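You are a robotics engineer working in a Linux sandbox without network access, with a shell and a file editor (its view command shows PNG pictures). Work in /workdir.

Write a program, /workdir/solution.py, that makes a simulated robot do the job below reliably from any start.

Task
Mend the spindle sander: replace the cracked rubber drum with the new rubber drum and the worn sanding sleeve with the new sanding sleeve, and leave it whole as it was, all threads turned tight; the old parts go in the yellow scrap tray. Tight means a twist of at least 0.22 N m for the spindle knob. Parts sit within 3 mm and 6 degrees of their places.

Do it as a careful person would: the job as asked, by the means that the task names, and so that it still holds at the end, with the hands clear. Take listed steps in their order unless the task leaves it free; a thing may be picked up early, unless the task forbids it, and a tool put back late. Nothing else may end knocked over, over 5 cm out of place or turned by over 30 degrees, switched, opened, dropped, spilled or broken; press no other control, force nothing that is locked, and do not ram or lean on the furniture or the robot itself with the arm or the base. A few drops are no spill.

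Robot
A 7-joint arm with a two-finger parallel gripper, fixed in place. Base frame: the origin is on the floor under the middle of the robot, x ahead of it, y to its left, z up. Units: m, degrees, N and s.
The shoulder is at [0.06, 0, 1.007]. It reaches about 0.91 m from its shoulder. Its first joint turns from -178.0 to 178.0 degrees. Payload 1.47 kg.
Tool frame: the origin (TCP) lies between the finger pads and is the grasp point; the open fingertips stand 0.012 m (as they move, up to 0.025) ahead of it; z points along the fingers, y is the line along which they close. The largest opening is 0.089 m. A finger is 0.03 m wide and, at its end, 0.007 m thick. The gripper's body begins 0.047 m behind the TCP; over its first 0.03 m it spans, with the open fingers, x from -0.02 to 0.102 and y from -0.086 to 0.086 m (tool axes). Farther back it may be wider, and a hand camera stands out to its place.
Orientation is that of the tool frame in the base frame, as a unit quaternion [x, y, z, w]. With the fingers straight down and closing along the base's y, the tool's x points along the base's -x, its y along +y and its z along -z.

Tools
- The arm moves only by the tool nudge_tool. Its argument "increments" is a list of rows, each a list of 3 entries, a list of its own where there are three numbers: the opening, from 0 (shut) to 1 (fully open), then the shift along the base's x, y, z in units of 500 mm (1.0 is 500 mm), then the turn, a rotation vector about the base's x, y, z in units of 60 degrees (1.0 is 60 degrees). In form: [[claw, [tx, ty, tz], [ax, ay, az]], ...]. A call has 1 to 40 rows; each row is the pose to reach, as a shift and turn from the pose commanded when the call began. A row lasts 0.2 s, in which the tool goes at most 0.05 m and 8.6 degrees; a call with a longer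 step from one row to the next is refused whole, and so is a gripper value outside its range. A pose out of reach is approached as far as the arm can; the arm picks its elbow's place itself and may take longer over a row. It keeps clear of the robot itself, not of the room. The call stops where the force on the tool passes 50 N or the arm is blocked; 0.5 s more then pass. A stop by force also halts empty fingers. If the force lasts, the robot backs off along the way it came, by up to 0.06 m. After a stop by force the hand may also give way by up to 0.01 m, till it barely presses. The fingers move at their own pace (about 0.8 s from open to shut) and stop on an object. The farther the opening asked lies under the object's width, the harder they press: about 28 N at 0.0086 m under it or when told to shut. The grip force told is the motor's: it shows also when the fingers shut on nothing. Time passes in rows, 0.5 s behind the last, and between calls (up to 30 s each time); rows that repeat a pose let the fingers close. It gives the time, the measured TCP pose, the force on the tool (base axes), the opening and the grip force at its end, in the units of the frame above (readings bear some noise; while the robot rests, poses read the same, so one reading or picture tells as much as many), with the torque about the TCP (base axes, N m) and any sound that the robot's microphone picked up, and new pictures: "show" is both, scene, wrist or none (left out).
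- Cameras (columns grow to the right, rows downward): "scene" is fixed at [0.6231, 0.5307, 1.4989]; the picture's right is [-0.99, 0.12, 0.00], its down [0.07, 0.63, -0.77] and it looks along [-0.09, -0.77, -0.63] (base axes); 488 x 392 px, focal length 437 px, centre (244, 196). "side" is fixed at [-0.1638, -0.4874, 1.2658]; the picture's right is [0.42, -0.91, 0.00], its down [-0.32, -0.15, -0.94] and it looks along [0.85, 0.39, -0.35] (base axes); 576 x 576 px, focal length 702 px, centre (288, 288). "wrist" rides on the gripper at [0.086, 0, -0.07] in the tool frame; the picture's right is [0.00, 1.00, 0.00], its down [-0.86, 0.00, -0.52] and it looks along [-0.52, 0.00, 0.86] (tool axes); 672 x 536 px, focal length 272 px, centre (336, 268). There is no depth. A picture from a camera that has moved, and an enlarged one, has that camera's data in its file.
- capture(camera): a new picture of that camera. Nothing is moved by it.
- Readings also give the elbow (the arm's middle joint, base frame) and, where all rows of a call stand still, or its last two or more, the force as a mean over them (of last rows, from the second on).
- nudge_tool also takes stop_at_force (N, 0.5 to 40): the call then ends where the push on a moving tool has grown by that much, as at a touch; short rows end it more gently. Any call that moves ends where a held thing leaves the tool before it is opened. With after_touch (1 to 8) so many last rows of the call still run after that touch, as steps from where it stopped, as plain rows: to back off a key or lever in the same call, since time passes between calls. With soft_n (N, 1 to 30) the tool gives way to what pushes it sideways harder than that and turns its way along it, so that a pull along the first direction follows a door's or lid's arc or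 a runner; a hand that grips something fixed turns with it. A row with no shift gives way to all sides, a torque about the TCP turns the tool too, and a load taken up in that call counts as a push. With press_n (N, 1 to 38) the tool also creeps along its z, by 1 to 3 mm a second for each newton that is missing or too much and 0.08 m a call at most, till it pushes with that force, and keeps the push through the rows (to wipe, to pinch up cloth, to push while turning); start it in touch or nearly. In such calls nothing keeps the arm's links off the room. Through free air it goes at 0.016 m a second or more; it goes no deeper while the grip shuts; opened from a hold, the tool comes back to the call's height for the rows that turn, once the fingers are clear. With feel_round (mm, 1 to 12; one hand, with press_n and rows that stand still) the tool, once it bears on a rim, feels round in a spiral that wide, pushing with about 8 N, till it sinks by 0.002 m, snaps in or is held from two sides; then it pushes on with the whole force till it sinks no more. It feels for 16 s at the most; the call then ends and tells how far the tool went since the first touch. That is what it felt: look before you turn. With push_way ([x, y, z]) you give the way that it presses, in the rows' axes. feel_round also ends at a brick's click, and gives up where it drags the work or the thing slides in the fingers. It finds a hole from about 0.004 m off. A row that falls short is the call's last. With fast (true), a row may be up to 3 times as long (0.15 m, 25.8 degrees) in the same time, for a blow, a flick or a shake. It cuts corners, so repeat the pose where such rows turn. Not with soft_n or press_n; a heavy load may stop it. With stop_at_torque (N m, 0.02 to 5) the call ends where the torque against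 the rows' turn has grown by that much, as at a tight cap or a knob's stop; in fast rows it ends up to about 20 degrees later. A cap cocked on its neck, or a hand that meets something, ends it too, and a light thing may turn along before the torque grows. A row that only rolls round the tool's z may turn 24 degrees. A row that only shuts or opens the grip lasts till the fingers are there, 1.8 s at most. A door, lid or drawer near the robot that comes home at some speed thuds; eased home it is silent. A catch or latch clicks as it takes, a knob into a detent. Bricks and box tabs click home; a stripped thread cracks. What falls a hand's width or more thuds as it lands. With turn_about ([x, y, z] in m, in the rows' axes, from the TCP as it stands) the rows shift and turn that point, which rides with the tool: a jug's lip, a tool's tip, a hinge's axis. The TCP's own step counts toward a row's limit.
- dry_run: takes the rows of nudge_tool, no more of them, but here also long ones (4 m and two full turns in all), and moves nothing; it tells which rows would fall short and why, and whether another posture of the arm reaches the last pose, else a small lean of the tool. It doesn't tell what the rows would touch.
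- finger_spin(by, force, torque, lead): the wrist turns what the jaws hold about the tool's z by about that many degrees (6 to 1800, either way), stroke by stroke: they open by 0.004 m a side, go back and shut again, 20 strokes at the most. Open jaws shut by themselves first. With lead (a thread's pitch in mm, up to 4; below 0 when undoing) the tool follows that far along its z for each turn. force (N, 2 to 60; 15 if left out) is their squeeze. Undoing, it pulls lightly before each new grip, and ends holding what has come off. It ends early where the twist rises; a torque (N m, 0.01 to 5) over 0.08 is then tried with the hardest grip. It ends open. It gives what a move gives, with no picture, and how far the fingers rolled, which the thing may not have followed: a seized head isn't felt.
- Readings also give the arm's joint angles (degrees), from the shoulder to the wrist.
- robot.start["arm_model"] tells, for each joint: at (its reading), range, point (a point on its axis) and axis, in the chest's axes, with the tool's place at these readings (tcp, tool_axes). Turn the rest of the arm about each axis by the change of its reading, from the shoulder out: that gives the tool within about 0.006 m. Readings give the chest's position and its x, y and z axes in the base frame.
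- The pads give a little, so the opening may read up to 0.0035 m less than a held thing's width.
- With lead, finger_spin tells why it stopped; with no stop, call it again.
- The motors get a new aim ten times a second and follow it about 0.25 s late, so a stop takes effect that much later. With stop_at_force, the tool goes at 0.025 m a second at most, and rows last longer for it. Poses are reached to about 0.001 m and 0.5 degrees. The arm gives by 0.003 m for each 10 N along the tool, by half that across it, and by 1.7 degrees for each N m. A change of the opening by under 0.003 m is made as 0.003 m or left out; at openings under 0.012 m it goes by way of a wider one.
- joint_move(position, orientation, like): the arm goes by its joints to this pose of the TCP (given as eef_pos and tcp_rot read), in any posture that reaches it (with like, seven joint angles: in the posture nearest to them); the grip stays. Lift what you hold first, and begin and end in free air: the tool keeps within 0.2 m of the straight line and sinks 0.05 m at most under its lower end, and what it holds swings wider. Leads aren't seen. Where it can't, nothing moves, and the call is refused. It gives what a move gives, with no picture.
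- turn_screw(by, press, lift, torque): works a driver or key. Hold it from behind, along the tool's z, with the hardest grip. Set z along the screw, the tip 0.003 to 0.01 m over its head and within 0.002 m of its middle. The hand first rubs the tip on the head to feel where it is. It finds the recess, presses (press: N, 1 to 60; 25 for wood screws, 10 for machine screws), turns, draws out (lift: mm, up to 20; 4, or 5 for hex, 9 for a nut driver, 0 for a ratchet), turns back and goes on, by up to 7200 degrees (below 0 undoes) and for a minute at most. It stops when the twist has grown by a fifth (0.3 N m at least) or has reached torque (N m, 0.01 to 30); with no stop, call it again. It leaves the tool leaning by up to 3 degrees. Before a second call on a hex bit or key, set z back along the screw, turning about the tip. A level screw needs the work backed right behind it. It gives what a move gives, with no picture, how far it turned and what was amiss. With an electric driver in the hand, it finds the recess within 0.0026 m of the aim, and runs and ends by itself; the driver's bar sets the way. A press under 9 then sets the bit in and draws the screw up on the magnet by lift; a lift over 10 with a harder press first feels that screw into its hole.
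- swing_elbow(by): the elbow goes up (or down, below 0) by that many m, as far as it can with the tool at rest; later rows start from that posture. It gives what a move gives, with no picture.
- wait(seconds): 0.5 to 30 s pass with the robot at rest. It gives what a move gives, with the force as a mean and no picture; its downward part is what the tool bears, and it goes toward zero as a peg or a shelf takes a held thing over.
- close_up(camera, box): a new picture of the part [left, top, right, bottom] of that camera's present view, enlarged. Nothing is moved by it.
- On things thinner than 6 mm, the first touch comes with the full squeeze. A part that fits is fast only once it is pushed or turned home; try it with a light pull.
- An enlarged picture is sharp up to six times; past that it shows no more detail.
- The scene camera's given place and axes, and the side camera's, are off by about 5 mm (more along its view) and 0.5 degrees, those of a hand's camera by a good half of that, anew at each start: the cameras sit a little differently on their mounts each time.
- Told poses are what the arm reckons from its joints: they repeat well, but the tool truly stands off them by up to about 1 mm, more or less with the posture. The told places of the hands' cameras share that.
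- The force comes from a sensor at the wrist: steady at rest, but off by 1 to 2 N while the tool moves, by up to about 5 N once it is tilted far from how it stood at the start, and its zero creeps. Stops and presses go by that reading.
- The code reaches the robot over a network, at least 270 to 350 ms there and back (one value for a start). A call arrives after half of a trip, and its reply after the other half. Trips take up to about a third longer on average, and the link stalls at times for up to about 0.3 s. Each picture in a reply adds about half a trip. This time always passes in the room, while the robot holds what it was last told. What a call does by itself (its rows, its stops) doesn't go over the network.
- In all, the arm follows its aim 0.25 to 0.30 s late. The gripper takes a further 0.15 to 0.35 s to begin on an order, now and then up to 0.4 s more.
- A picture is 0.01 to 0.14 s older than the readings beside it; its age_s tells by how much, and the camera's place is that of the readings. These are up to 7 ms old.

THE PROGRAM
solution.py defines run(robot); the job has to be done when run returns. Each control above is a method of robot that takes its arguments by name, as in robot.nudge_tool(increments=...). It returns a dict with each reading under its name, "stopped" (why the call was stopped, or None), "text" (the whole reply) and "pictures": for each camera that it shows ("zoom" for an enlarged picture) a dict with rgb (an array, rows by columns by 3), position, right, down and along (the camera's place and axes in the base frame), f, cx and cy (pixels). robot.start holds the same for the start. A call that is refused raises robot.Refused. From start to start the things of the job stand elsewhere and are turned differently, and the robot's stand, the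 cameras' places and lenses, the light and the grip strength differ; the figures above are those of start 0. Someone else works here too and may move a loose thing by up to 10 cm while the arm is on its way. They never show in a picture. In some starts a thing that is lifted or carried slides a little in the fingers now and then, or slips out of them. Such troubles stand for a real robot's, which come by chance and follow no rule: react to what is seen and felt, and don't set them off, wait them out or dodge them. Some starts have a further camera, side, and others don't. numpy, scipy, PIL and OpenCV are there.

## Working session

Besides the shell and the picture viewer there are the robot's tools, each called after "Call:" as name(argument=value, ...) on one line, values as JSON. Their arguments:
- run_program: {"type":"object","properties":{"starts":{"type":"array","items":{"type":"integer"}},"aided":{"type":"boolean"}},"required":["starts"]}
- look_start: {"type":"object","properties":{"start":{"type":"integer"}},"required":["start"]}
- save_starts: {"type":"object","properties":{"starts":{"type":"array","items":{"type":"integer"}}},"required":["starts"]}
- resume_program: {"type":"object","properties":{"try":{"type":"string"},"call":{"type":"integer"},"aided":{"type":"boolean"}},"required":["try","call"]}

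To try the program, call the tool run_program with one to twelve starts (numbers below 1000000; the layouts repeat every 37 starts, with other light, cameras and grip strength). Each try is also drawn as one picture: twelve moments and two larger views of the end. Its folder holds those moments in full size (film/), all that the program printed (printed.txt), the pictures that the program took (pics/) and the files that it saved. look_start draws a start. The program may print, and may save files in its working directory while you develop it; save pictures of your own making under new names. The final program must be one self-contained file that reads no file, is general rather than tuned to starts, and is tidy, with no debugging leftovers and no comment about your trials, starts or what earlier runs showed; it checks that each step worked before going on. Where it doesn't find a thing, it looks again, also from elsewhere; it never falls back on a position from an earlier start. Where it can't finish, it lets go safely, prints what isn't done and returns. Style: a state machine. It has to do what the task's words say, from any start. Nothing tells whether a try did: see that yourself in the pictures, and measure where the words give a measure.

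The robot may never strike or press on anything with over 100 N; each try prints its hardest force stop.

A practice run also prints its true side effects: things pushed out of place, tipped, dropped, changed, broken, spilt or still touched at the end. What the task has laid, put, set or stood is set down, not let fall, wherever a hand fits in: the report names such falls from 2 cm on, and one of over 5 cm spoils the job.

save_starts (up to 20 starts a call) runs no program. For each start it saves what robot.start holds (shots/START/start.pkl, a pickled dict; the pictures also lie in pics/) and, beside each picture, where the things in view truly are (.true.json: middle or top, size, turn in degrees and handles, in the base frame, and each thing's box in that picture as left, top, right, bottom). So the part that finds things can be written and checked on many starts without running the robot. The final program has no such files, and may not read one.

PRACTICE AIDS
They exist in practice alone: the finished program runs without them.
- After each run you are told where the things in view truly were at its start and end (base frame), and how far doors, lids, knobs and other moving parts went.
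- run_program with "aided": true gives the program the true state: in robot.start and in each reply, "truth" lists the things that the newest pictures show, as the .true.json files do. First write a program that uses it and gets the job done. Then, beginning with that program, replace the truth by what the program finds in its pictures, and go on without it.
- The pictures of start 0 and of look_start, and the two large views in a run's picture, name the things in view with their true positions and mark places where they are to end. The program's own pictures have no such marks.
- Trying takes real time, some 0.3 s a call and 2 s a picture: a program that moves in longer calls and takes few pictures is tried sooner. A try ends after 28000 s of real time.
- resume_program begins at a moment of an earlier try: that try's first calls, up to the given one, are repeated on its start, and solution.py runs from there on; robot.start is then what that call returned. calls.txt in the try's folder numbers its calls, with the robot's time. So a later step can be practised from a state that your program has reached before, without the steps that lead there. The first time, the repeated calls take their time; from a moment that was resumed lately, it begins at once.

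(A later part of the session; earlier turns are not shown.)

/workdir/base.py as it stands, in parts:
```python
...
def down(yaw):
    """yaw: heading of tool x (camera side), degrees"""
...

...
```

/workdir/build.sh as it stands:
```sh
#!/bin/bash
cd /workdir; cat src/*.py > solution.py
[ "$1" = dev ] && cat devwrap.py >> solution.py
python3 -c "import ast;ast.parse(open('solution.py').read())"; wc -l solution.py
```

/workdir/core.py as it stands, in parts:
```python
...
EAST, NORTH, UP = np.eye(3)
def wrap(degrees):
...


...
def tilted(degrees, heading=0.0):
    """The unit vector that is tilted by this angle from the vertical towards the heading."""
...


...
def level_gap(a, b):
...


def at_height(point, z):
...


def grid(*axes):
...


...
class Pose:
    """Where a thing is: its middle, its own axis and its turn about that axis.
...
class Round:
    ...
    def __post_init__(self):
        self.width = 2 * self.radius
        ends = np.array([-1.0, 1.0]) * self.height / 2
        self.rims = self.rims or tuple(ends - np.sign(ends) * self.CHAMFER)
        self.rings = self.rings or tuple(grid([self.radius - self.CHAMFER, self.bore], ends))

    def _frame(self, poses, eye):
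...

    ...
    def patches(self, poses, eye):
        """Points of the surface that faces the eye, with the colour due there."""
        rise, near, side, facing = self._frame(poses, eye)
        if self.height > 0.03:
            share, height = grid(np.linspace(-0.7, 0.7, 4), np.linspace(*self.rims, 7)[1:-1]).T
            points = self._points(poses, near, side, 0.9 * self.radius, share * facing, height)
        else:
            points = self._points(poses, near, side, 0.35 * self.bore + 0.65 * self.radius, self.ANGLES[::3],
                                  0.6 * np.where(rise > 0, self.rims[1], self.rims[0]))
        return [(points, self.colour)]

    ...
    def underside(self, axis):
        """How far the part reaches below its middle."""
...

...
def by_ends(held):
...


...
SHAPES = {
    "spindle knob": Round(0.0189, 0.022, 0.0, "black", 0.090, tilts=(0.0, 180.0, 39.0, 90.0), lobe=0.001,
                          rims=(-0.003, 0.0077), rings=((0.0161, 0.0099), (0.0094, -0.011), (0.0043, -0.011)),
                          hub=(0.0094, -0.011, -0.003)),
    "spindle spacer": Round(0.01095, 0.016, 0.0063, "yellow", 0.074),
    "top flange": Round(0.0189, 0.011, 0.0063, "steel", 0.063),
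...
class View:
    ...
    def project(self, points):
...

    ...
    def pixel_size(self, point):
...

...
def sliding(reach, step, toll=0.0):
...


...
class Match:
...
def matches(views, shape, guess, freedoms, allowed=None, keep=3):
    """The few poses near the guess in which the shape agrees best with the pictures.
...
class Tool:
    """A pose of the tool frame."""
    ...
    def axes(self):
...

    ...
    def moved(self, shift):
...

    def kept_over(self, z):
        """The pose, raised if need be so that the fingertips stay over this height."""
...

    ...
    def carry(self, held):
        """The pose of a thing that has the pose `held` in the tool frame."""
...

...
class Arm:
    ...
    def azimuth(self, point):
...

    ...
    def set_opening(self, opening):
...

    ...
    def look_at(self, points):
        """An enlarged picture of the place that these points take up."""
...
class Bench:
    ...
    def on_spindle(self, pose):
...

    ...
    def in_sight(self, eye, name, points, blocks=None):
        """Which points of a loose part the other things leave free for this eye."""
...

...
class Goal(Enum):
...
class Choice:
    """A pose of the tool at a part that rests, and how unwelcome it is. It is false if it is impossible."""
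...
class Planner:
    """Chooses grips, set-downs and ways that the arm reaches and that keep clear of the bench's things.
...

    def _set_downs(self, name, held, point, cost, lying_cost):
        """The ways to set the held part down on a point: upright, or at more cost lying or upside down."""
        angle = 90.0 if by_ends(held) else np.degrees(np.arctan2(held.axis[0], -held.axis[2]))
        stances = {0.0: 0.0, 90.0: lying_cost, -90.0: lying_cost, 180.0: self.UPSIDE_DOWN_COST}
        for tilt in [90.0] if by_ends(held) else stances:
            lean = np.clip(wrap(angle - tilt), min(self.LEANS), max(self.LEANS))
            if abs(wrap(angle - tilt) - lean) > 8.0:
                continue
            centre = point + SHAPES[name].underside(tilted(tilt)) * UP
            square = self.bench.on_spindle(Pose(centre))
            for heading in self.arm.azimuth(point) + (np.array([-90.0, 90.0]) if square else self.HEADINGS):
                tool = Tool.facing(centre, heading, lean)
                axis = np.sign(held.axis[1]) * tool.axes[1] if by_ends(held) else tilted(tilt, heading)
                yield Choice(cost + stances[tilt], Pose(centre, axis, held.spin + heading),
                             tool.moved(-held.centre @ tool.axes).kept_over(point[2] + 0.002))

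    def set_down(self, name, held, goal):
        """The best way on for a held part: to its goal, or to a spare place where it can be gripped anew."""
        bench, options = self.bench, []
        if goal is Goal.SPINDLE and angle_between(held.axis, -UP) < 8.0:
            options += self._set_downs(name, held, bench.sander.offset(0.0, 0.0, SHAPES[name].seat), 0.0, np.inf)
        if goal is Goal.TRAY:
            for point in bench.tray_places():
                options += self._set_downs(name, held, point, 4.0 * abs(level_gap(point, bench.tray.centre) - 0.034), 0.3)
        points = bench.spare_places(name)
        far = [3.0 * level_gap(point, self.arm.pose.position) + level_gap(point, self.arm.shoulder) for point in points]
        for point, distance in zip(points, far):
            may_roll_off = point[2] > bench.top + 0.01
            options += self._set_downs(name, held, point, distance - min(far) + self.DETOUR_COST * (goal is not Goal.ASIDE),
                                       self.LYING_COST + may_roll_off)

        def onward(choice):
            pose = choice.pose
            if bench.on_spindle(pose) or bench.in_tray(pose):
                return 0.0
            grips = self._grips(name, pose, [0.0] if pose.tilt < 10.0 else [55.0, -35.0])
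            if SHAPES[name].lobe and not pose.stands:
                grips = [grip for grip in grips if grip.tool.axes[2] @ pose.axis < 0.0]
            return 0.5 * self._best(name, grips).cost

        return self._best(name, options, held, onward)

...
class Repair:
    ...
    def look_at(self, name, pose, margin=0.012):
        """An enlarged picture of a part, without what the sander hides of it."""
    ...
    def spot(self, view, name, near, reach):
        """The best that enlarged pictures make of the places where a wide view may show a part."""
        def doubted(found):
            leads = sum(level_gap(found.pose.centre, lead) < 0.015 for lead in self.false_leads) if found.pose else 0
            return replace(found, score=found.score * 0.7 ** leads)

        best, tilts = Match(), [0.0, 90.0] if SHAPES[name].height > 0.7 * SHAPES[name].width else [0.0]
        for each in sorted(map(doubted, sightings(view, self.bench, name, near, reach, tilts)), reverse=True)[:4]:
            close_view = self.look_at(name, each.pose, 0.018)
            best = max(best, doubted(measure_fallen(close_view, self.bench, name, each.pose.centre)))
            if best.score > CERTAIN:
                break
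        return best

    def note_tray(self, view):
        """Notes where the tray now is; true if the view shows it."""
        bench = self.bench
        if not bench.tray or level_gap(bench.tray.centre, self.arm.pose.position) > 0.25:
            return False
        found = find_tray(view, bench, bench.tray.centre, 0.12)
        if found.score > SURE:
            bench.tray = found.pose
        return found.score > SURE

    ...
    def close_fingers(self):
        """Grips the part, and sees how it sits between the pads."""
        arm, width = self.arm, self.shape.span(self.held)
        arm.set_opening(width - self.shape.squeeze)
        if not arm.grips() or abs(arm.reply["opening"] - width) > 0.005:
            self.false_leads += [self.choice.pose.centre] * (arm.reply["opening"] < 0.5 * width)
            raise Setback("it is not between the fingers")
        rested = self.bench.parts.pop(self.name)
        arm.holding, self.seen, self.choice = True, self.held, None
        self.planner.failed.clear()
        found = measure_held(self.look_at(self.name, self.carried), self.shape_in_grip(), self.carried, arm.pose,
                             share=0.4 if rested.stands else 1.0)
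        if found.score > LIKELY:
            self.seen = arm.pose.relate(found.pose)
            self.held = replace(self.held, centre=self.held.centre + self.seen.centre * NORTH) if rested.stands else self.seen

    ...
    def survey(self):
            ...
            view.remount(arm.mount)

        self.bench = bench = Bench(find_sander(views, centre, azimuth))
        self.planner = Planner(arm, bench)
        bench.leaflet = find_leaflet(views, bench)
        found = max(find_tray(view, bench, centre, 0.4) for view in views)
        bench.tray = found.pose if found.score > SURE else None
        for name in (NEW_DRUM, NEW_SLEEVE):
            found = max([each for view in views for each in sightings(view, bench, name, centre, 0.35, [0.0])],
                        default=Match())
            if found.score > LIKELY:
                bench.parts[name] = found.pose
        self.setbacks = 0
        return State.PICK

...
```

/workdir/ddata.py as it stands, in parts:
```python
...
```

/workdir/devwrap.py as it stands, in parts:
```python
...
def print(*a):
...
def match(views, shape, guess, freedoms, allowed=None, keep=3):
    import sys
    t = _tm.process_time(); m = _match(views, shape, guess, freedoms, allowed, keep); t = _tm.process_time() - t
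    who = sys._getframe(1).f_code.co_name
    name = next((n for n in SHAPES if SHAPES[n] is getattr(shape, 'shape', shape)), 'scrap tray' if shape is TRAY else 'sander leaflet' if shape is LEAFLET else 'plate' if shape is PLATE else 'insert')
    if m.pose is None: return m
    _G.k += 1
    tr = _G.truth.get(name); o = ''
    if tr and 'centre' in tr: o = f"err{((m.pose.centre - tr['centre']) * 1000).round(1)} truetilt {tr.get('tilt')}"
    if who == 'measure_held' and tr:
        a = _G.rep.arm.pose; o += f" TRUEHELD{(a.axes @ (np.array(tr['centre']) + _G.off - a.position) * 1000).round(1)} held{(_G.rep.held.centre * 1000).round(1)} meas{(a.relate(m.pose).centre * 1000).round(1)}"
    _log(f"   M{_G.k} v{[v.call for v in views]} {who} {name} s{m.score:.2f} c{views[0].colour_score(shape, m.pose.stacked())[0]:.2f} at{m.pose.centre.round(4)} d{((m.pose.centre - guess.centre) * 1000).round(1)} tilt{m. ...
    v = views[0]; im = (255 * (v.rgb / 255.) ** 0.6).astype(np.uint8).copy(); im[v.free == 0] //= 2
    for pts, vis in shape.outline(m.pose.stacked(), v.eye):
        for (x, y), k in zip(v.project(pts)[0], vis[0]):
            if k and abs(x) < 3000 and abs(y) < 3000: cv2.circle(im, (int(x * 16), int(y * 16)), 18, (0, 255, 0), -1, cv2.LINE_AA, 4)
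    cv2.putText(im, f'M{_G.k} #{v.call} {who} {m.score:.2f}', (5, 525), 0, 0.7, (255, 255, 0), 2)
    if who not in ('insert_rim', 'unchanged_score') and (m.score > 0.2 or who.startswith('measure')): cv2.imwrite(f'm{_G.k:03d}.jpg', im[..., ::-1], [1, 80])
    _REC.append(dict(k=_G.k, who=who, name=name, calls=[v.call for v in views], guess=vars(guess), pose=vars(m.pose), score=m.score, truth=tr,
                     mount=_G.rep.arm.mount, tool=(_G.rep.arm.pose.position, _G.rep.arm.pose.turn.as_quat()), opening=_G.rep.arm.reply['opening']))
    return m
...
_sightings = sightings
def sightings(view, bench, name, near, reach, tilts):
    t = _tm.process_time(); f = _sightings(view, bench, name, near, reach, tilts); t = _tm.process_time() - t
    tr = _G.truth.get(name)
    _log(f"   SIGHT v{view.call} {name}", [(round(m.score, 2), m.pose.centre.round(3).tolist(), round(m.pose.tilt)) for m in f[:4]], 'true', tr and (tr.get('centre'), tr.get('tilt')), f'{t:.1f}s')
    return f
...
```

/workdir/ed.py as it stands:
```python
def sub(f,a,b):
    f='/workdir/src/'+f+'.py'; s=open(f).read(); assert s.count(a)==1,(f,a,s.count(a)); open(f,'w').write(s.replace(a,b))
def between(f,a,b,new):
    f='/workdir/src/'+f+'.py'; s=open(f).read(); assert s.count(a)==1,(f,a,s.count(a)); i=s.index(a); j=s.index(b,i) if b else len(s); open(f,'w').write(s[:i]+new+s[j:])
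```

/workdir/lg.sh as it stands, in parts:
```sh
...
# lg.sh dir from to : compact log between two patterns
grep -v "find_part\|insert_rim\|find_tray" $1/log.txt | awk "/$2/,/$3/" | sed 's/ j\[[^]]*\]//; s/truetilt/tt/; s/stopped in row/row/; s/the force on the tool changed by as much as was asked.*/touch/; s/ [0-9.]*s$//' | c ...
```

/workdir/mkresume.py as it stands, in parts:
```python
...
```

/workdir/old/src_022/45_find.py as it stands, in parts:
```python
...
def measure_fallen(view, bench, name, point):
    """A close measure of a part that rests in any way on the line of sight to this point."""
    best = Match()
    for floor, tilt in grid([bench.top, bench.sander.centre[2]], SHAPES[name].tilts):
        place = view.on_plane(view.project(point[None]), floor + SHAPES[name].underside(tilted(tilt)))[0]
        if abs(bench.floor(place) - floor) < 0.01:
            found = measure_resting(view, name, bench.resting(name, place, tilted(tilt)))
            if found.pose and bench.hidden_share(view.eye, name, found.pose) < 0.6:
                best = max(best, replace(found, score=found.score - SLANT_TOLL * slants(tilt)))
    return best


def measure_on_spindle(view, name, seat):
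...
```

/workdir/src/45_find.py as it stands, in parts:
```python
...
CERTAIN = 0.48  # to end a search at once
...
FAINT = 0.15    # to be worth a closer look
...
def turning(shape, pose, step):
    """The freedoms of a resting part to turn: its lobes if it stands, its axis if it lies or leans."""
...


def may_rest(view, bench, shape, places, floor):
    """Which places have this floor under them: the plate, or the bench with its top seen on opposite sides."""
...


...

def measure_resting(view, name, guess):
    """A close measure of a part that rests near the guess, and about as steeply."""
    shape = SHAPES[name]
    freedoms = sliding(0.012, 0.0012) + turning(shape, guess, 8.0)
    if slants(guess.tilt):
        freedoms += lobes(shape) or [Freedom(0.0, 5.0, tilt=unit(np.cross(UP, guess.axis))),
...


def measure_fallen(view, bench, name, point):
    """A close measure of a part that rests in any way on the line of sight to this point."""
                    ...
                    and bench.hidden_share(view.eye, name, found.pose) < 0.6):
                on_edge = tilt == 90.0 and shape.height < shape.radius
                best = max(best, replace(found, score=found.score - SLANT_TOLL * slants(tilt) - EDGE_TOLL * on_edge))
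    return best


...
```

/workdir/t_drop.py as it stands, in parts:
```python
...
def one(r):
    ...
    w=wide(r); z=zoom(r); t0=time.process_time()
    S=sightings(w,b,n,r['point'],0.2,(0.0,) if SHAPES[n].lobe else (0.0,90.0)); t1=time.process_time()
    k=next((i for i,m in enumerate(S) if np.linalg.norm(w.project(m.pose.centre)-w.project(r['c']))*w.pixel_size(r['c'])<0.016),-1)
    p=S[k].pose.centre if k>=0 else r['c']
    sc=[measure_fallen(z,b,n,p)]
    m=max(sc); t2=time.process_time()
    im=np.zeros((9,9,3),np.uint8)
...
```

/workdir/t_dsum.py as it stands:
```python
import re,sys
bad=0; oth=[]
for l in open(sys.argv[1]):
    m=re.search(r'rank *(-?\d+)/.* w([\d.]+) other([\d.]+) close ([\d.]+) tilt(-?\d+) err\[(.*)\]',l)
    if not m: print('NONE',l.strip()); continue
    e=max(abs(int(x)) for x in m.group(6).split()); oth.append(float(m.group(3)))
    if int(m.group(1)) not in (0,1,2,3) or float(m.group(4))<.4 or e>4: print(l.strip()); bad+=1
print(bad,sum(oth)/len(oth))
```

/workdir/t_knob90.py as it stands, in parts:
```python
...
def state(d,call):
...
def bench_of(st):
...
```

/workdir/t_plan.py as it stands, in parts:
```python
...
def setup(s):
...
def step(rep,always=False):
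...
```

View /workdir/v/a.jpg

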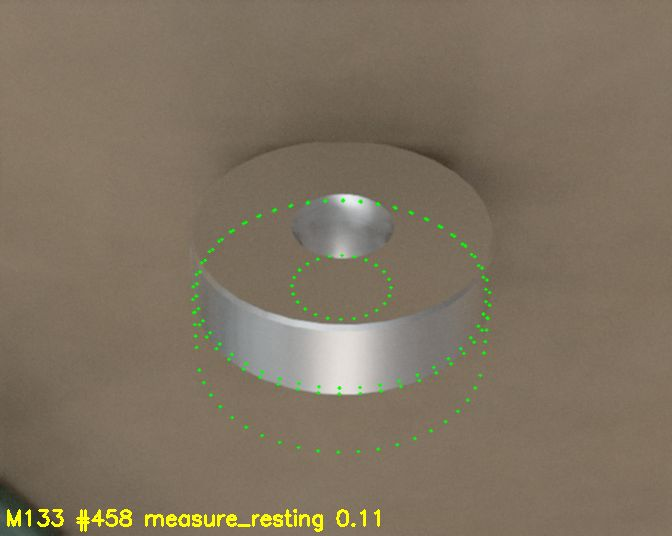

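```bash
cd /workdir && python3 - <<'EOF'
from ed import *
sub('10_shapes','''        """Points of the surface that faces the eye, with the colour due there."""
        rise, near, side, facing = self._frame(poses, eye)
        if self.height > 0.03:
''','''        """Points of the surface that faces the eye, with the colour due there. A face may act as a mirror."""
        rise, near, side, facing = self._frame(poses, eye)
        if self.height > 0.03 or (self.is_disc and abs(poses.axis[0, 2]) < 0.8):
''')
sub('10_shapes','''        self.width = 2 * self.radius
''','''        self.width, self.is_disc = 2 * self.radius, self.height < self.radius
''')
sub('45_find','''                on_edge = tilt == 90.0 and shape.height < shape.radius
''','''                on_edge = shape.is_disc and tilt == 90.0
''')
between('45_find','def sightings(','def measure_resting(','''def sightings(view, bench, name, near, reach, tilt):
    """The places on the bench and the plate where a wide view may show a part at this tilt, the likeliest first."""
    shape, found = SHAPES[name], []
    for floor, middle, extent in ((bench.top, near, reach), (bench.sander.centre[2], bench.sander.centre, 0.12)):
        def allowed(poses):
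            places = poses.centre
            return (may_rest(view, bench, shape, places, floor) & (level_gap(places, near) < 1.2 * reach)
                    & bench.in_sight(view.eye, name, places))

        guess = Pose(at_height(middle, floor + shape.underside(tilted(tilt))), tilted(tilt))
        freedoms = sliding(extent, 0.25 * shape.radius) + turning(shape, guess, 15.0)
        found += matches([view], shape, guess, freedoms, allowed, keep=5)
    found.sort(reverse=True)
    return [each for i, each in enumerate(found) if each.score > FAINT
            and all(np.linalg.norm(each.pose.centre - better.pose.centre) > 0.012 for better in found[:i])]


''')
between('50_repair','''        best, tilts = Match(), [0.0, 90.0]''','''    def note_tray''','''        best = Match()
        for tilt in (0.0, 90.0):
            for each in sorted(map(doubted, sightings(view, self.bench, name, near, reach, tilt)), reverse=True)[:4]:
                close_view = self.look_at(name, each.pose, 0.018)
                best = max(best, doubted(measure_fallen(close_view, self.bench, name, each.pose.centre)))
                if best.score > CERTAIN:
                    return best
        return best

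''')
sub('50_repair','''sightings(view, bench, name, centre, 0.35, [0.0])]''','''sightings(view, bench, name, centre, 0.35, 0.0)]''')
sub('50_repair','''        arm.set_opening(width - self.shape.squeeze)
''','''        arm.set_opening(max(width - self.shape.squeeze, 0.0))
''')
between('40_bench','''    def _set_downs(''','''    def set_down(''','''    def _set_downs(self, name, held, point, cost, lying_cost):
        """The ways to set the held part down on a point: upright, or at more cost lying or upside down.

        A disc may be set down on the edge of its face, from where it tips over flat."""
        shape = SHAPES[name]
        angle = 90.0 if by_ends(held) else np.degrees(np.arctan2(held.axis[0], -held.axis[2]))
        stances = {0.0: 0.0, 90.0: lying_cost, -90.0: lying_cost, 180.0: self.UPSIDE_DOWN_COST}
        for tilt in [90.0] if by_ends(held) else stances:
            needed = wrap(angle - tilt)
            leans = [np.clip(needed, min(self.LEANS), max(self.LEANS))]
            if shape.is_disc and not tilt:
                leans += [lean for lean in self.LEANS if abs(needed - lean) > 8.0]
            centre = point + shape.underside(tilted(tilt)) * UP
            square = self.bench.on_spindle(Pose(centre))
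            slack = 45.0 if shape.is_disc and not (tilt or square) else 8.0
            headings = self.arm.azimuth(point) + (np.array([-90.0, 90.0]) if square else self.HEADINGS)
            for lean, heading in grid([lean for lean in leans if abs(needed - lean) <= slack], headings):
                tool = Tool.facing(point, heading, lean)
                tool = tool.moved(shape.underside(tool.carry(held).axis) * UP - held.centre @ tool.axes)
                axis = np.sign(held.axis[1]) * tool.axes[1] if by_ends(held) else tilted(tilt, heading)
                yield Choice(cost + stances[tilt] + 0.03 * abs(needed - lean), Pose(centre, axis, held.spin + heading),
                             tool.kept_over(point[2] + 0.002))

''')
EOF
sed -i 's/def sightings(view, bench, name, near, reach, tilts):/def sightings(view, bench, name, near, reach, tilt):/; s/_sightings(view, bench, name, near, reach, tilts)/_sightings(view, bench, name, near, reach, tilt)/' devwrap.py
./build.sh; cat > t_case.py <<'EOF'
from t_plan import *
from t_knob90 import state,bench_of
for d,call in (('runs/024_start129',163),('runs/026_start139',301)):
    st=state(d,call); rep=setup(int(d.split('start')[1])%37); b=rep.bench=bench_of(st); rep.planner=Planner(rep.arm,b)
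    rep.steps=[(n,Goal[g]) for n,g in st['steps']][:1]; out=f'{d} {rep.name}'
    try:
        for i in range(4):
            if rep.steps: out+=step(rep,True)
    except Setback as e: out+=f' FAIL {e}'
    print(out)
EOF
OMP_NUM_THREADS=1 python3 t_case.py
```

```text
1807 solution.py
runs/024_start129 spindle knob | spindle  r-135 l0E>l0 t90 c4.28,4.40 1.0s (0.00,-0.15) | spindle  r-134 l-35>l55 t0 c0.52,0.03 2.3s (0.00,-0.15)
runs/026_start139 top flange | top flan r0 l-12>l62 t0 c3.05,2.62 2.0s (0.06,0.05) | top flan r-75 l0>l0 t0 c0.01,0.01 0.4s
```

```bash
cd /workdir && python3 mkresume.py runs/025_start139 293
```

```text
1953 solution.py
runs/025_start139/state_0293_search.pkl
```

Call:
resume_program(try="runs/025_start139", call=293, aided=true)

```text
start 139: the program ran to its end; ended at 1077 s after 131 calls; force stops 0; side effects: none; picture: runs/027_start139/film.png
truly, at the start (base frame, m): new rubber drum middle [0.584, -0.528, 0.77], turned 10.0 degrees; new sanding sleeve middle [0.429, -0.36, 0.77], turned 23.0 degrees; top flange middle [0.555, -0.258, 0.892], turned -135.0 degrees; spindle spacer middle [0.555, -0.258, 0.906], turned -135.0 degrees; spindle knob middle [0.555, -0.258, 0.925], turned -135.0 degrees; worn sanding sleeve middle [0.555, -0.258, 0.857], turned -135.0 degrees; yellow scrap tray top [0.664, -0.107, 0.744], turned -131.0 degrees
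truly, at the end (base frame, m): new rubber drum middle [0.555, -0.259, 0.857], turned 17.0 degrees; new sanding sleeve middle [0.556, -0.259, 0.857], turned 51.0 degrees; top flange middle [0.555, -0.258, 0.892], turned -63.0 degrees; spindle spacer middle [0.555, -0.259, 0.906], turned -135.0 degrees; spindle knob middle [0.555, -0.258, 0.925], turned 172.0 degrees; cracked rubber drum middle [0.637, -0.085, 0.774], turned -100.0 degrees; worn sanding sleeve middle [0.69, -0.126, 0.774], turned -119.0 degrees; yellow scrap tray top [0.664, -0.107, 0.744], turned -131.0 degrees
LIFT, top flange: it slipped out of the fingers
The top flange has slid in the fingers.
The top flange is fitted on the spindle.
The spindle spacer is fitted on the spindle.
The spindle knob is fitted on the spindle.
```

```bash
cd /workdir && grep -v "find_tray" runs/027_start139/log.txt | sed 's/ j\[[^]]*\]//; s/truetilt/tt/; s/stopped in row/row/; s/the force on the tool changed by as much as was asked.*/touch/; s/ [0-9.]*s$//' | awk '/== PICK top/,/fitted on the spindle/' | grep "PRINT\|^==\|PLAN\|MOVED\|STOP\|measure_held\|s0.[3-9]" | cut -c1-190 | head -60
```

```text
== PICK top flange t=706.6 next call 307
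   PLAN grip cost3.18 at[ 0.561 -0.321  0.843] tilt90 roll0 lean-12
   M36 v[311] measure_resting top flange s0.45 c0.85 at[ 0.5622 -0.3213  0.8428] d[ 0.9 -0.7  0. ] tilt90.0 dt0.7 spin-32 err[ 0.2 -1.3  0.8] tt 90
   PLAN grip cost3.17 at[ 0.562 -0.321  0.843] tilt90 roll-0 lean-12
   M37 v[319] measure_held top flange s0.50 c0.75 at[ 0.5613 -0.3209  0.8418] d[-1.1  0.7 -1.4] tilt90.4 dt0.5 spin-32 err[-0.7  0.1 -0.2] tt 90 TRUEHELD[-10.5   0.6  15.5] held[-9.8 -0.  14
== LIFT top flange t=753.0 next call 320
   M38 v[321] measure_held top flange s0.49 c0.77 at[ 0.5616 -0.3208  0.8804] d[ 0.2 -0.4 -0.1] tilt90.4 dt0.0 spin-32 err[-0.4 -0.8 -0.6] tt 90 TRUEHELD[-11.    0.3  15.3] held[-10.8   0.  
   M39 v[321] unchanged_score top flange s0.46 c0.77 at[ 0.5615 -0.3207  0.8803] d[ 0.  -0.3 -0.1] tilt90.4 dt0.0 spin-32 err[-0.5 -0.7 -0.7] tt 90
== PLACE top flange t=756.4 next call 322
   PLAN set_down cost2.54 at[ 0.546 -0.341  0.829] tilt0 roll-76 lean62
   M40 v[326] measure_held top flange s0.64 c1.00 at[ 0.5448 -0.3403  0.8721] d[-0.5  0.3  0.7] tilt15.7 dt0.6 spin40 err[-0.2 -0.3  0.1] tt 16 TRUEHELD[-10.7  -0.7  14.8] held[-10.8   0.   
   M41 v[326] unchanged_score top flange s0.53 c1.00 at[ 0.5448 -0.3403  0.872 ] d[-0.5  0.3  0.5] tilt16.3 dt0.0 spin40 err[-0.2 -0.3 -0. ] tt 16
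   PLAN set_down cost2.51 at[ 0.546 -0.341  0.829] tilt0 roll-76 lean62
#329 773.2 nudge_ 20 {'stop_at_force': 3.0} p[0.5396, -0.3464, 0.8504] h40 l62.2 F[0.2, 0.3, 0.5] Tz-0.07 op0.0376 g27.6 STOP row 20: touch
== VERIFY top flange t=774.8 next call 331
   M42 v[333] measure_resting top flange s0.55 c1.00 at[ 0.5449 -0.3413  0.8294] d[-0.7 -0.7  0. ] tilt0.0 dt0.0 spin40 err[-0.1 -0.3  0.4] tt 0
== PICK top flange t=776.2 next call 334
   PLAN grip cost0.01 at[ 0.545 -0.341  0.829] tilt0 roll-75 lean0
   M43 v[336] measure_resting top flange s0.58 c1.00 at[ 0.5448 -0.3414  0.8294] d[-0.1 -0.2  0. ] tilt0.0 dt0.0 spin40 err[-0.2 -0.4  0.4] tt 0
   PLAN grip cost0.01 at[ 0.545 -0.341  0.829] tilt0 roll-75 lean0
   M44 v[345] measure_held top flange s0.45 c0.75 at[ 0.5444 -0.3411  0.8293] d[-0.7  0.6 -0. ] tilt0.3 dt0.2 spin40 err[-0.6 -0.1 -0.7] tt 0 TRUEHELD[-0.6 -0.6 21.4] held[ 0.  0. 22.] meas[
== LIFT top flange t=793.3 next call 346
PRINT LIFT, top flange: it slipped out of the fingers
== RECOVER top flange t=796.6 next call 347
== SEARCH top flange t=799.2 next call 349
   M47 v[351] measure_resting top flange s0.48 c1.00 at[ 0.5445 -0.3409  0.8294] d[0.3 0.2 0. ] tilt0.0 dt0.0 spin0 err[-0.5  0.1  0.4] tt 0
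== PICK top flange t=802.1 next call 352
   PLAN grip cost0.00 at[ 0.544 -0.341  0.829] tilt0 roll-90 lean0
   M49 v[354] measure_resting top flange s0.61 c1.00 at[ 0.5442 -0.3404  0.8294] d[-0.3  0.5  0. ] tilt0.0 dt0.0 spin0 err[-0.8  0.6  0.4] tt 0
   PLAN grip cost0.00 at[ 0.544 -0.34   0.829] tilt0 roll-90 lean0
   M50 v[364] measure_held top flange s0.51 c0.88 at[ 0.5438 -0.34    0.8295] d[-0.5  0.3 -0.4] tilt0.2 dt0.1 spin0 err[-0.2  0.  -0.5] tt 0 TRUEHELD[-0.8 -0.7 22. ] held[ 0.  0. 22.] meas[-
== LIFT top flange t=821.4 next call 365
   M51 v[366] measure_held top flange s0.48 c0.81 at[ 0.5435 -0.3397  0.8658] d[ 0.1  0.1 -0. ] tilt0.4 dt0.2 spin0 err[-0.5  0.3 -0.2] tt 0 TRUEHELD[-0.7 -0.4 22.3] held[ 0.  -0.6 22. ] mea
   M52 v[366] unchanged_score top flange s0.46 c0.81 at[ 0.5435 -0.3397  0.8658] d[0.1 0.1 0. ] tilt0.2 dt0.0 spin0 err[-0.5  0.3 -0.2] tt 0
== PLACE top flange t=824.7 next call 367
   PLAN set_down cost0.00 at[ 0.554 -0.259  0.892] tilt0 roll-90 lean0
   M53 v[368] measure_held top flange s0.62 c1.00 at[ 0.5545 -0.2585  0.9416] d[-0.  -0.1 -3.4] tilt0.1 dt0.2 spin7 err[-0.5 -0.5 -0.4] tt 1 TRUEHELD[-0.2 -0.8 25.6] held[ 0.  -0.6 22. ] mea
PRINT The top flange has slid in the fingers.
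   PLAN set_down cost0.00 at[ 0.554 -0.259  0.892] tilt0 roll-90 lean0
#370 836.5 nudge_ 20 {'stop_at_force': 4.0} p[0.5548, -0.2589, 0.9179] h62 l0.1 F[0.7, 0.2, 0.1] Tz-0.01 op0.036 g26.2 STOP row 20: touch
== VERIFY top flange t=838.2 next call 372
   M55 v[373] measure_on_spindle top flange s0.63 c1.00 at[ 0.5546 -0.2586  0.8922] d[ 0.4 -0.  -6.2] tilt0.0 dt0.0 spin0 err[-0.4 -0.6  0.2] tt 0
PRINT The top flange is fitted on the spindle.
```

```bash
cd /workdir && python3 - <<'EOF'
s=open('t_drop.py').read()
s=s.replace("""    S=sightings(w,b,n,r['point'],0.2,(0.0,) if SHAPES[n].lobe else (0.0,90.0)); t1=time.process_time()
    k=next((i for i,m in enumerate(S) if np.linalg.norm(w.project(m.pose.centre)-w.project(r['c']))*w.pixel_size(r['c'])<0.016),-1)
    p=S[k].pose.centre if k>=0 else r['c']
    sc=[measure_fallen(z,b,n,p)]
""","""    S=[m for tilt in (0.0,90.0) for m in sightings(w,b,n,r['point'],0.2,tilt)[:4]]; t1=time.process_time()
    ks=[i for i,m in enumerate(S) if np.linalg.norm(w.project(m.pose.centre)-w.project(r['c']))*w.pixel_size(r['c'])<0.03]
    sc=[]; k=-1
    for k in ks:
        sc.append(measure_fallen(z,b,n,S[k].pose.centre))
        if sc[-1].score>CERTAIN: break
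    sc=[max(sc or [measure_fallen(z,b,n,r['c'])])]
""")
open('t_drop.py','w').write(s)
EOF
sed -i 's/not in (0,1,2,3)/<0/' t_dsum.py; time OMP_NUM_THREADS=1 python3 t_drop.py > v/d.txt; wc -l v/d.txt; python3 t_dsum.py v/d.txt | cut -c1-150
```

```text
96 v/d.txt
cracked rubb 16 #155 tt 90 rank 7/ 8 w0.30 other0.43 close 0.38 tilt90 err[0 0 0] 3+5s
cracked rubb 22 #160 tt102 rank 3/ 8 w0.19 other0.40 close 0.38 tilt72 err[ 2 -3 -3] 4+3s
cracked rubb 22 #164 tt102 rank 4/ 8 w0.44 other0.35 close 0.37 tilt90 err[-1  2 -5] 4+4s
NONE cracked rubb 25 #156 tt 90 rank-1/ 8 w0.00 other0.67 close 0.00 tilt-1 err 3+0s
cracked rubb 25 #160 tt 90 rank 5/ 8 w0.28 other0.31 close 0.35 tilt79 err[1 1 6] 2+5s
new rubber d 24 #192 tt 90 rank 2/ 4 w0.26 other0.44 close 0.15 tilt0 err[14  3 15] 1+6s
spindle knob 16 # 52 tt180 rank-1/ 8 w0.00 other0.32 close 0.07 tilt90 err[-27  38  92] 2+2s
spindle knob 26 # 52 tt 39 rank 0/ 6 w0.36 other0.23 close 0.39 tilt39 err[0 0 0] 2+3s
spindle knob 26 # 56 tt 39 rank 3/ 6 w0.18 other0.37 close 0.37 tilt39 err[0 0 0] 1+11s
worn sanding 13 #159 tt141 rank 7/ 8 w0.33 other0.42 close 0.38 tilt90 err[-11   4 -33] 3+12s
worn sanding 13 #163 tt141 rank 4/ 6 w0.35 other0.39 close 0.33 tilt79 err[ -8  10 -16] 4+8s
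worn sanding 15 #136 tt  0 rank-1/ 8 w0.00 other0.34 close 0.49 tilt0 err[ 0 -1 -1] 3+4s
NONE worn sanding 19 #168 tt 90 rank-1/ 6 w0.00 other0.38 close 0.00 tilt-1 err 3+0s
11 0.4064893617021277
real	5m11.707s
user	10m2.392s
sys	0m14.100s
```

```bash
cd /workdir && mkdir -p old/src_027 && cp src/*.py old/src_027/ && ./build.sh dev && echo "_DROP.update(chance=0.3, most=2, only=[KNOB, SPACER, FLANGE])" >> solution.py
```

```text
1953 solution.py
```

Call:
run_program(starts=[144,145,146,147,148,149,150,151,152,153], aided=true)

```text
start 144: the program ran to its end; ended at 853 s after 303 calls; force stops 0; side effects: none; picture: runs/028_start144/film.png
truly, at the start (base frame, m): new rubber drum middle [0.331, -0.286, 0.77], turned -174.0 degrees; new sanding sleeve middle [0.335, -0.424, 0.77], turned -169.0 degrees; top flange middle [0.52, -0.294, 0.892], turned -135.0 degrees; spindle spacer middle [0.52, -0.294, 0.906], turned -135.0 degrees; spindle knob middle [0.52, -0.294, 0.925], turned -135.0 degrees; worn sanding sleeve middle [0.52, -0.294, 0.857], turned -135.0 degrees; yellow scrap tray top [0.645, -0.142, 0.744], turned -126.0 degrees
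truly, at the end (base frame, m): new rubber drum middle [0.52, -0.293, 0.857], turned -160.0 degrees; new sanding sleeve middle [0.52, -0.293, 0.857], turned -144.0 degrees; top flange middle [0.52, -0.294, 0.892], turned -140.0 degrees; spindle spacer middle [0.519, -0.294, 0.906], turned -173.0 degrees; spindle knob middle [0.52, -0.294, 0.925], turned -131.0 degrees; cracked rubber drum middle [0.616, -0.122, 0.774], turned -115.0 degrees; worn sanding sleeve middle [0.674, -0.156, 0.774], turned -117.0 degrees; yellow scrap tray top [0.645, -0.142, 0.744], turned -126.0 degrees
The spindle knob is set aside.
The spindle spacer is set aside.
The top flange is set aside.
The worn sanding sleeve has slid in the fingers.
The worn sanding sleeve is put in the scrap tray.
The cracked rubber drum is put in the scrap tray.
The new rubber drum is fitted on the spindle.
The new sanding sleeve is fitted on the spindle.
LIFT, top flange: it slipped out of the fingers
The top flange is fitted on the spindle.
PLACE, spindle spacer: it slipped out of the fingers
The spindle spacer is fitted on the spindle.
The spindle knob is fitted on the spindle.

start 145: the program ran to its end; ended at 351 s after 87 calls; force stops 0; side effects: none; picture: runs/028_start145/film.png
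truly, at the start (base frame, m): new rubber drum middle [0.188, 0.476, 0.77], turned 112.0 degrees; new sanding sleeve middle [0.428, 0.453, 0.77], turned -32.0 degrees; top flange middle [0.223, 0.59, 0.892], turned -45.0 degrees; spindle spacer middle [0.223, 0.59, 0.906], turned -45.0 degrees; spindle knob middle [0.223, 0.59, 0.925], turned -45.0 degrees; worn sanding sleeve middle [0.223, 0.59, 0.857], turned -45.0 degrees; yellow scrap tray top [0.03, 0.779, 0.744], turned -39.0 degrees
truly, at the end (base frame, m): new rubber drum middle [0.188, 0.476, 0.77], turned 112.0 degrees; new sanding sleeve middle [0.428, 0.453, 0.77], turned -32.0 degrees; top flange middle [0.223, 0.59, 0.892], turned -45.0 degrees; spindle spacer middle [0.223, 0.59, 0.906], turned -45.0 degrees; spindle knob middle [0.055, 0.688, 0.751], turned -53.0 degrees; worn sanding sleeve middle [0.223, 0.59, 0.857], turned -45.0 degrees; yellow scrap tray top [0.03, 0.779, 0.744], turned -39.0 degrees
PLACE, spindle knob: it slipped out of the fingers
PICK, spindle knob: there is no room to grip it
PICK, spindle knob: there is no room to grip it
PICK, spindle knob: there is no room to grip it
PICK, spindle knob: there is no room to grip it
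PICK, spindle knob: there is no room to grip it
PICK, spindle knob: there is no room to grip it
PICK, spindle knob: there is no room to grip it
PICK, spindle knob: there is no room to grip it
PICK, spindle knob: there is no room to grip it
PICK, spindle knob: there is no room to grip it
PICK, spindle knob: there is no room to grip it
PICK, spindle knob: there is no room to grip it
Not done: the spindle knob is not set aside.
Not done: the spindle spacer is not set aside.
Not done: the top flange is not set aside.
Not done: the worn sanding sleeve is not put in the scrap tray.
Not done: the cracked rubber drum is not put in the scrap tray.
Not done: the new rubber drum is not fitted on the spindle.
Not done: the new sanding sleeve is not fitted on the spindle.
Not done: the top flange is not fitted on the spindle.
Not done: the spindle spacer is not fitted on the spindle.
Not done: the spindle knob is not fitted on the spindle.

start 146: the program ran to its end; ended at 1582 s after 574 calls; force stops 0; side effects: none; picture: runs/028_start146/film.png
truly, at the start (base frame, m): new rubber drum middle [0.616, 0.01, 0.77], turned -24.0 degrees; new sanding sleeve middle [0.705, -0.055, 0.77], turned -41.0 degrees; top flange middle [0.675, 0.16, 0.892], turned -90.0 degrees; spindle spacer middle [0.675, 0.16, 0.906], turned -90.0 degrees; spindle knob middle [0.675, 0.16, 0.925], turned -90.0 degrees; worn sanding sleeve middle [0.675, 0.16, 0.857], turned -90.0 degrees; yellow scrap tray top [0.649, 0.421, 0.744], turned -64.0 degrees
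truly, at the end (base frame, m): new rubber drum middle [0.675, 0.16, 0.857], turned -56.0 degrees; new sanding sleeve middle [0.675, 0.16, 0.857], turned -25.0 degrees; top flange middle [0.675, 0.16, 0.892], turned -169.0 degrees; spindle spacer middle [0.675, 0.161, 0.906], turned -75.0 degrees; spindle knob middle [0.832, 0.357, 0.751], turned -156.0 degrees; cracked rubber drum middle [0.658, 0.403, 0.774], turned 168.0 degrees; worn sanding sleeve middle [0.617, 0.408, 0.774], turned -68.0 degrees; yellow scrap tray top [0.648, 0.422, 0.744], turned -65.0 degrees
The spindle knob is set aside.
The spindle spacer is set aside.
PLACE, top flange: it slipped out of the fingers
The top flange is set aside.
The worn sanding sleeve is put in the scrap tray.
The cracked rubber drum has slid in the fingers.
The cracked rubber drum is put in the scrap tray.
The new rubber drum is fitted on the spindle.
The new sanding sleeve is fitted on the spindle.
The top flange is fitted on the spindle.
The spindle spacer is fitted on the spindle.
PLACE, spindle knob: it slipped out of the fingers
PICK, spindle knob: there is no room to grip it
PICK, spindle knob: there is no room to grip it
PICK, spindle knob: there is no room to grip it
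PICK, spindle knob: there is no room to grip it
PICK, spindle knob: there is no room to grip it
PICK, spindle knob: there is no room to grip it
PICK, spindle knob: there is no room to grip it
PICK, spindle knob: there is no room to grip it
PICK, spindle knob: there is no room to grip it
PICK, spindle knob: there is no room to grip it
PICK, spindle knob: there is no room to grip it
PICK, spindle knob: there is no room to grip it
Not done: the spindle knob is not fitted on the spindle.

start 147: the program ran to its end; ended at 968 s after 338 calls; force stops 0; side effects: none; picture: runs/028_start147/film.png
truly, at the start (base frame, m): new rubber drum middle [0.319, -0.446, 0.77], turned 39.0 degrees; new sanding sleeve middle [0.41, -0.537, 0.77], turned 135.0 degrees; top flange middle [0.52, -0.435, 0.892], turned -135.0 degrees; spindle spacer middle [0.52, -0.435, 0.906], turned -135.0 degrees; spindle knob middle [0.52, -0.435, 0.925], turned -135.0 degrees; worn sanding sleeve middle [0.52, -0.435, 0.857], turned -135.0 degrees; yellow scrap tray top [0.683, -0.274, 0.744], turned -133.0 degrees
truly, at the end (base frame, m): new rubber drum middle [0.52, -0.435, 0.857], turned 10.0 degrees; new sanding sleeve middle [0.52, -0.435, 0.857], turned 148.0 degrees; top flange middle [0.52, -0.435, 0.892], turned -136.0 degrees; spindle spacer middle [0.52, -0.435, 0.906], turned -154.0 degrees; spindle knob middle [0.52, -0.435, 0.925], turned -143.0 degrees; cracked rubber drum middle [0.666, -0.289, 0.774], turned 108.0 degrees; worn sanding sleeve middle [0.659, -0.249, 0.774], turned -114.0 degrees; yellow scrap tray top [0.683, -0.274, 0.744], turned -133.0 degrees
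The spindle knob is set aside.
The spindle spacer is set aside.
The top flange is set aside.
The worn sanding sleeve is put in the scrap tray.
The cracked rubber drum is put in the scrap tray.
The new rubber drum is fitted on the spindle.
The new sanding sleeve is fitted on the spindle.
The top flange is fitted on the spindle.
PLACE, spindle spacer: it slipped out of the fingers
The spindle spacer has slid in the fingers.
PLACE, spindle spacer: it slipped out of the fingers
The spindle spacer is fitted on the spindle.
The spindle knob is fitted on the spindle.

start 148: the program ran to its end; ended at 2578 s after 800 calls; force stops 0; side effects: none; picture: runs/028_start148/film.png
truly, at the start (base frame, m): new rubber drum middle [0.431, -0.288, 0.77], turned -67.0 degrees; new sanding sleeve middle [0.488, -0.411, 0.77], turned -141.0 degrees; top flange middle [0.59, -0.223, 0.892], turned -135.0 degrees; spindle spacer middle [0.59, -0.223, 0.906], turned -135.0 degrees; spindle knob middle [0.59, -0.223, 0.925], turned -135.0 degrees; worn sanding sleeve middle [0.59, -0.223, 0.857], turned -135.0 degrees; yellow scrap tray top [0.708, -0.027, 0.744], turned -129.0 degrees
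truly, at the end (base frame, m): new rubber drum middle [0.59, -0.223, 0.857], turned -54.0 degrees; new sanding sleeve middle [0.591, -0.223, 0.857], turned -123.0 degrees; top flange middle [0.59, -0.223, 0.892], turned -133.0 degrees; spindle spacer middle [0.59, -0.223, 0.906], turned -134.0 degrees; spindle knob middle [0.559, -0.214, 0.843], turned -77.0 degrees; cracked rubber drum middle [0.681, -0.004, 0.774], turned -120.0 degrees; worn sanding sleeve middle [0.735, -0.046, 0.774], turned -118.0 degrees; yellow scrap tray top [0.708, -0.027, 0.744], turned -129.0 degrees
The spindle knob is set aside.
The spindle spacer is set aside.
The top flange is set aside.
The worn sanding sleeve is put in the scrap tray.
The cracked rubber drum is put in the scrap tray.
The new rubber drum is fitted on the spindle.
The new sanding sleeve has slid in the fingers.
PLACE, new sanding sleeve: it slipped out of the fingers
The new sanding sleeve is fitted on the spindle.
The top flange is fitted on the spindle.
The spindle spacer is fitted on the spindle.
PLACE, spindle knob: it slipped out of the fingers
PICK, spindle knob: there is no room to grip it
PICK, spindle knob: there is no room to grip it
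PICK, spindle knob: there is no room to grip it
PICK, spindle knob: there is no room to grip it
PICK, spindle knob: there is no room to grip it
PICK, spindle knob: there is no room to grip it
PICK, spindle knob: there is no room to grip it
PICK, spindle knob: there is no room to grip it
PICK, spindle knob: there is no room to grip it
PICK, spindle knob: there is no room to grip it
PICK, spindle knob: there is no room to grip it
PICK, spindle knob: there is no room to grip it
Not done: the spindle knob is not fitted on the spindle.

start 149: the program ran to its end; ended at 953 s after 345 calls; force stops 0; side effects: none; picture: runs/028_start149/film.png
truly, at the start (base frame, m): new rubber drum middle [0.276, -0.36, 0.77], turned 118.0 degrees; new sanding sleeve middle [0.511, -0.596, 0.77], turned -87.0 degrees; top flange middle [0.484, -0.4, 0.892], turned -135.0 degrees; spindle spacer middle [0.484, -0.4, 0.906], turned -135.0 degrees; spindle knob middle [0.484, -0.4, 0.925], turned -135.0 degrees; worn sanding sleeve middle [0.484, -0.4, 0.857], turned -135.0 degrees; yellow scrap tray top [0.551, -0.227, 0.744], turned -112.0 degrees
truly, at the end (base frame, m): new rubber drum middle [0.485, -0.4, 0.857], turned 134.0 degrees; new sanding sleeve middle [0.485, -0.4, 0.857], turned -49.0 degrees; top flange middle [0.484, -0.399, 0.892], turned -135.0 degrees; spindle spacer middle [0.484, -0.4, 0.906], turned -43.0 degrees; spindle knob middle [0.484, -0.4, 0.925], turned 155.0 degrees; cracked rubber drum middle [0.519, -0.213, 0.774], turned -117.0 degrees; worn sanding sleeve middle [0.581, -0.241, 0.774], turned -117.0 degrees; yellow scrap tray top [0.551, -0.227, 0.744], turned -112.0 degrees; scrap tray middle [0.551, -0.227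, 0.755], turned -112.0 degrees
The spindle knob is set aside.
PLACE, spindle spacer: it slipped out of the fingers
The spindle spacer is set aside.
The top flange is set aside.
The worn sanding sleeve is put in the scrap tray.
The cracked rubber drum is put in the scrap tray.
The new rubber drum is fitted on the spindle.
The new sanding sleeve is fitted on the spindle.
The top flange is fitted on the spindle.
The spindle spacer is fitted on the spindle.
PLACE, spindle knob: it slipped out of the fingers
The spindle knob is fitted on the spindle.

start 150: the program ran to its end; ended at 805 s after 264 calls; force stops 0; side effects: none; picture: runs/028_start150/film.png
truly, at the start (base frame, m): new rubber drum middle [0.504, -0.427, 0.77], turned -27.0 degrees; new sanding sleeve middle [0.359, -0.291, 0.77], turned -82.0 degrees; top flange middle [0.59, -0.293, 0.892], turned -135.0 degrees; spindle spacer middle [0.59, -0.293, 0.906], turned -135.0 degrees; spindle knob middle [0.59, -0.293, 0.925], turned -135.0 degrees; worn sanding sleeve middle [0.59, -0.293, 0.857], turned -135.0 degrees; yellow scrap tray top [0.722, -0.118, 0.744], turned -126.0 degrees
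truly, at the end (base frame, m): new rubber drum middle [0.591, -0.294, 0.857], turned -12.0 degrees; new sanding sleeve middle [0.591, -0.294, 0.857], turned -66.0 degrees; top flange middle [0.591, -0.294, 0.892], turned -137.0 degrees; spindle spacer middle [0.591, -0.294, 0.906], turned -137.0 degrees; spindle knob middle [0.59, -0.293, 0.925], turned 171.0 degrees; cracked rubber drum middle [0.738, -0.154, 0.774], turned -120.0 degrees; worn sanding sleeve middle [0.695, -0.097, 0.774], turned -114.0 degrees; yellow scrap tray top [0.722, -0.118, 0.744], turned -126.0 degrees
The spindle knob has slid in the fingers.
The spindle knob has slid in the fingers.
The spindle knob is set aside.
The spindle spacer is set aside.
The top flange is set aside.
The worn sanding sleeve is put in the scrap tray.
The cracked rubber drum is put in the scrap tray.
The new rubber drum is fitted on the spindle.
The new sanding sleeve is fitted on the spindle.
The top flange is fitted on the spindle.
The spindle spacer is fitted on the spindle.
The spindle knob is fitted on the spindle.

start 151: the program ran to its end; ended at 799 s after 253 calls; force stops 0; side effects: none; picture: runs/028_start151/film.png
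truly, at the start (base frame, m): new rubber drum middle [0.249, -0.331, 0.77], turned -37.0 degrees; new sanding sleeve middle [0.378, -0.465, 0.77], turned 43.0 degrees; top flange middle [0.449, -0.294, 0.892], turned -135.0 degrees; spindle spacer middle [0.449, -0.294, 0.906], turned -135.0 degrees; spindle knob middle [0.449, -0.294, 0.925], turned -135.0 degrees; worn sanding sleeve middle [0.449, -0.294, 0.857], turned -135.0 degrees; yellow scrap tray top [0.563, -0.088, 0.744], turned -114.0 degrees; sander leaflet middle [0.667, -0.351, 0.873], turned -137.0 degrees; scrap tray middle [0.563, -0.088, 0.755], turned -114.0 degrees
truly, at the end (base frame, m): new rubber drum middle [0.449, -0.293, 0.857], turned -15.0 degrees; new sanding sleeve middle [0.449, -0.293, 0.857], turned 62.0 degrees; top flange middle [0.449, -0.293, 0.892], turned -135.0 degrees; spindle spacer middle [0.449, -0.294, 0.906], turned -138.0 degrees; spindle knob middle [0.449, -0.294, 0.925], turned -138.0 degrees; cracked rubber drum middle [0.532, -0.072, 0.774], turned -109.0 degrees; worn sanding sleeve middle [0.594, -0.1, 0.774], turned -109.0 degrees; yellow scrap tray top [0.563, -0.088, 0.744], turned -114.0 degrees; sander leaflet middle [0.667, -0.351, 0.873], turned -137.0 degrees; scrap tray middle [0.563, -0.088, 0.755], turned -114.0 degrees
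The spindle knob is set aside.
The spindle spacer is set aside.
The top flange is set aside.
The worn sanding sleeve is put in the scrap tray.
The cracked rubber drum is put in the scrap tray.
The new rubber drum is fitted on the spindle.
The new sanding sleeve is fitted on the spindle.
The top flange is fitted on the spindle.
The spindle spacer is fitted on the spindle.
The spindle knob is fitted on the spindle.

start 152: the program ran to its end; ended at 837 s after 282 calls; force stops 0; side effects: none; picture: runs/028_start152/film.png
truly, at the start (base frame, m): new rubber drum middle [0.298, -0.361, 0.77], turned -117.0 degrees; new sanding sleeve middle [0.422, -0.505, 0.77], turned 126.0 degrees; top flange middle [0.449, -0.294, 0.892], turned -135.0 degrees; spindle spacer middle [0.449, -0.294, 0.906], turned -135.0 degrees; spindle knob middle [0.449, -0.294, 0.925], turned -135.0 degrees; worn sanding sleeve middle [0.449, -0.294, 0.857], turned -135.0 degrees; yellow scrap tray top [0.572, -0.091, 0.744], turned -111.0 degrees; scrap tray middle [0.572, -0.091, 0.755], turned -111.0 degrees
truly, at the end (base frame, m): new rubber drum middle [0.449, -0.293, 0.857], turned -97.0 degrees; new sanding sleeve middle [0.449, -0.294, 0.857], turned 128.0 degrees; top flange middle [0.449, -0.294, 0.892], turned -145.0 degrees; spindle spacer middle [0.449, -0.294, 0.906], turned -136.0 degrees; spindle knob middle [0.449, -0.294, 0.925], turned -138.0 degrees; cracked rubber drum middle [0.541, -0.078, 0.774], turned -107.0 degrees; worn sanding sleeve middle [0.605, -0.103, 0.774], turned -109.0 degrees; yellow scrap tray top [0.572, -0.091, 0.744], turned -111.0 degrees; sander leaflet middle [0.668, -0.36, 0.873], turned -133.0 degrees
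The spindle knob is set aside.
The spindle spacer is set aside.
PLACE, top flange: it slipped out of the fingers
The top flange is set aside.
The worn sanding sleeve is put in the scrap tray.
The cracked rubber drum is put in the scrap tray.
The new rubber drum is fitted on the spindle.
The new sanding sleeve is fitted on the spindle.
The top flange is fitted on the spindle.
The spindle spacer is fitted on the spindle.
The spindle knob is fitted on the spindle.

start 153: the program ran to its end; ended at 897 s after 311 calls; force stops 0; side effects: none; picture: runs/028_start153/film.png
truly, at the start (base frame, m): new rubber drum middle [0.431, -0.385, 0.77], turned -103.0 degrees; new sanding sleeve middle [0.379, -0.207, 0.77], turned -31.0 degrees; top flange middle [0.555, -0.258, 0.892], turned -135.0 degrees; spindle spacer middle [0.555, -0.258, 0.906], turned -135.0 degrees; spindle knob middle [0.555, -0.258, 0.925], turned -135.0 degrees; worn sanding sleeve middle [0.555, -0.258, 0.857], turned -135.0 degrees; yellow scrap tray top [0.635, -0.078, 0.744], turned -107.0 degrees
truly, at the end (base frame, m): new rubber drum middle [0.555, -0.259, 0.857], turned -82.0 degrees; new sanding sleeve middle [0.555, -0.259, 0.857], turned -25.0 degrees; top flange middle [0.555, -0.258, 0.892], turned -134.0 degrees; spindle spacer middle [0.555, -0.258, 0.906], turned -121.0 degrees; spindle knob middle [0.555, -0.258, 0.925], turned 172.0 degrees; cracked rubber drum middle [0.601, -0.069, 0.774], turned -115.0 degrees; worn sanding sleeve middle [0.666, -0.089, 0.774], turned -116.0 degrees; yellow scrap tray top [0.635, -0.078, 0.744], turned -107.0 degrees
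PLACE, spindle knob: it slipped out of the fingers
The spindle knob is set aside.
The spindle spacer is set aside.
PLACE, top flange: it slipped out of the fingers
The top flange is set aside.
The worn sanding sleeve is put in the scrap tray.
The cracked rubber drum is put in the scrap tray.
The new rubber drum is fitted on the spindle.
The new sanding sleeve is fitted on the spindle.
The top flange is fitted on the spindle.
The spindle spacer is fitted on the spindle.
The spindle knob is fitted on the spindle.
```

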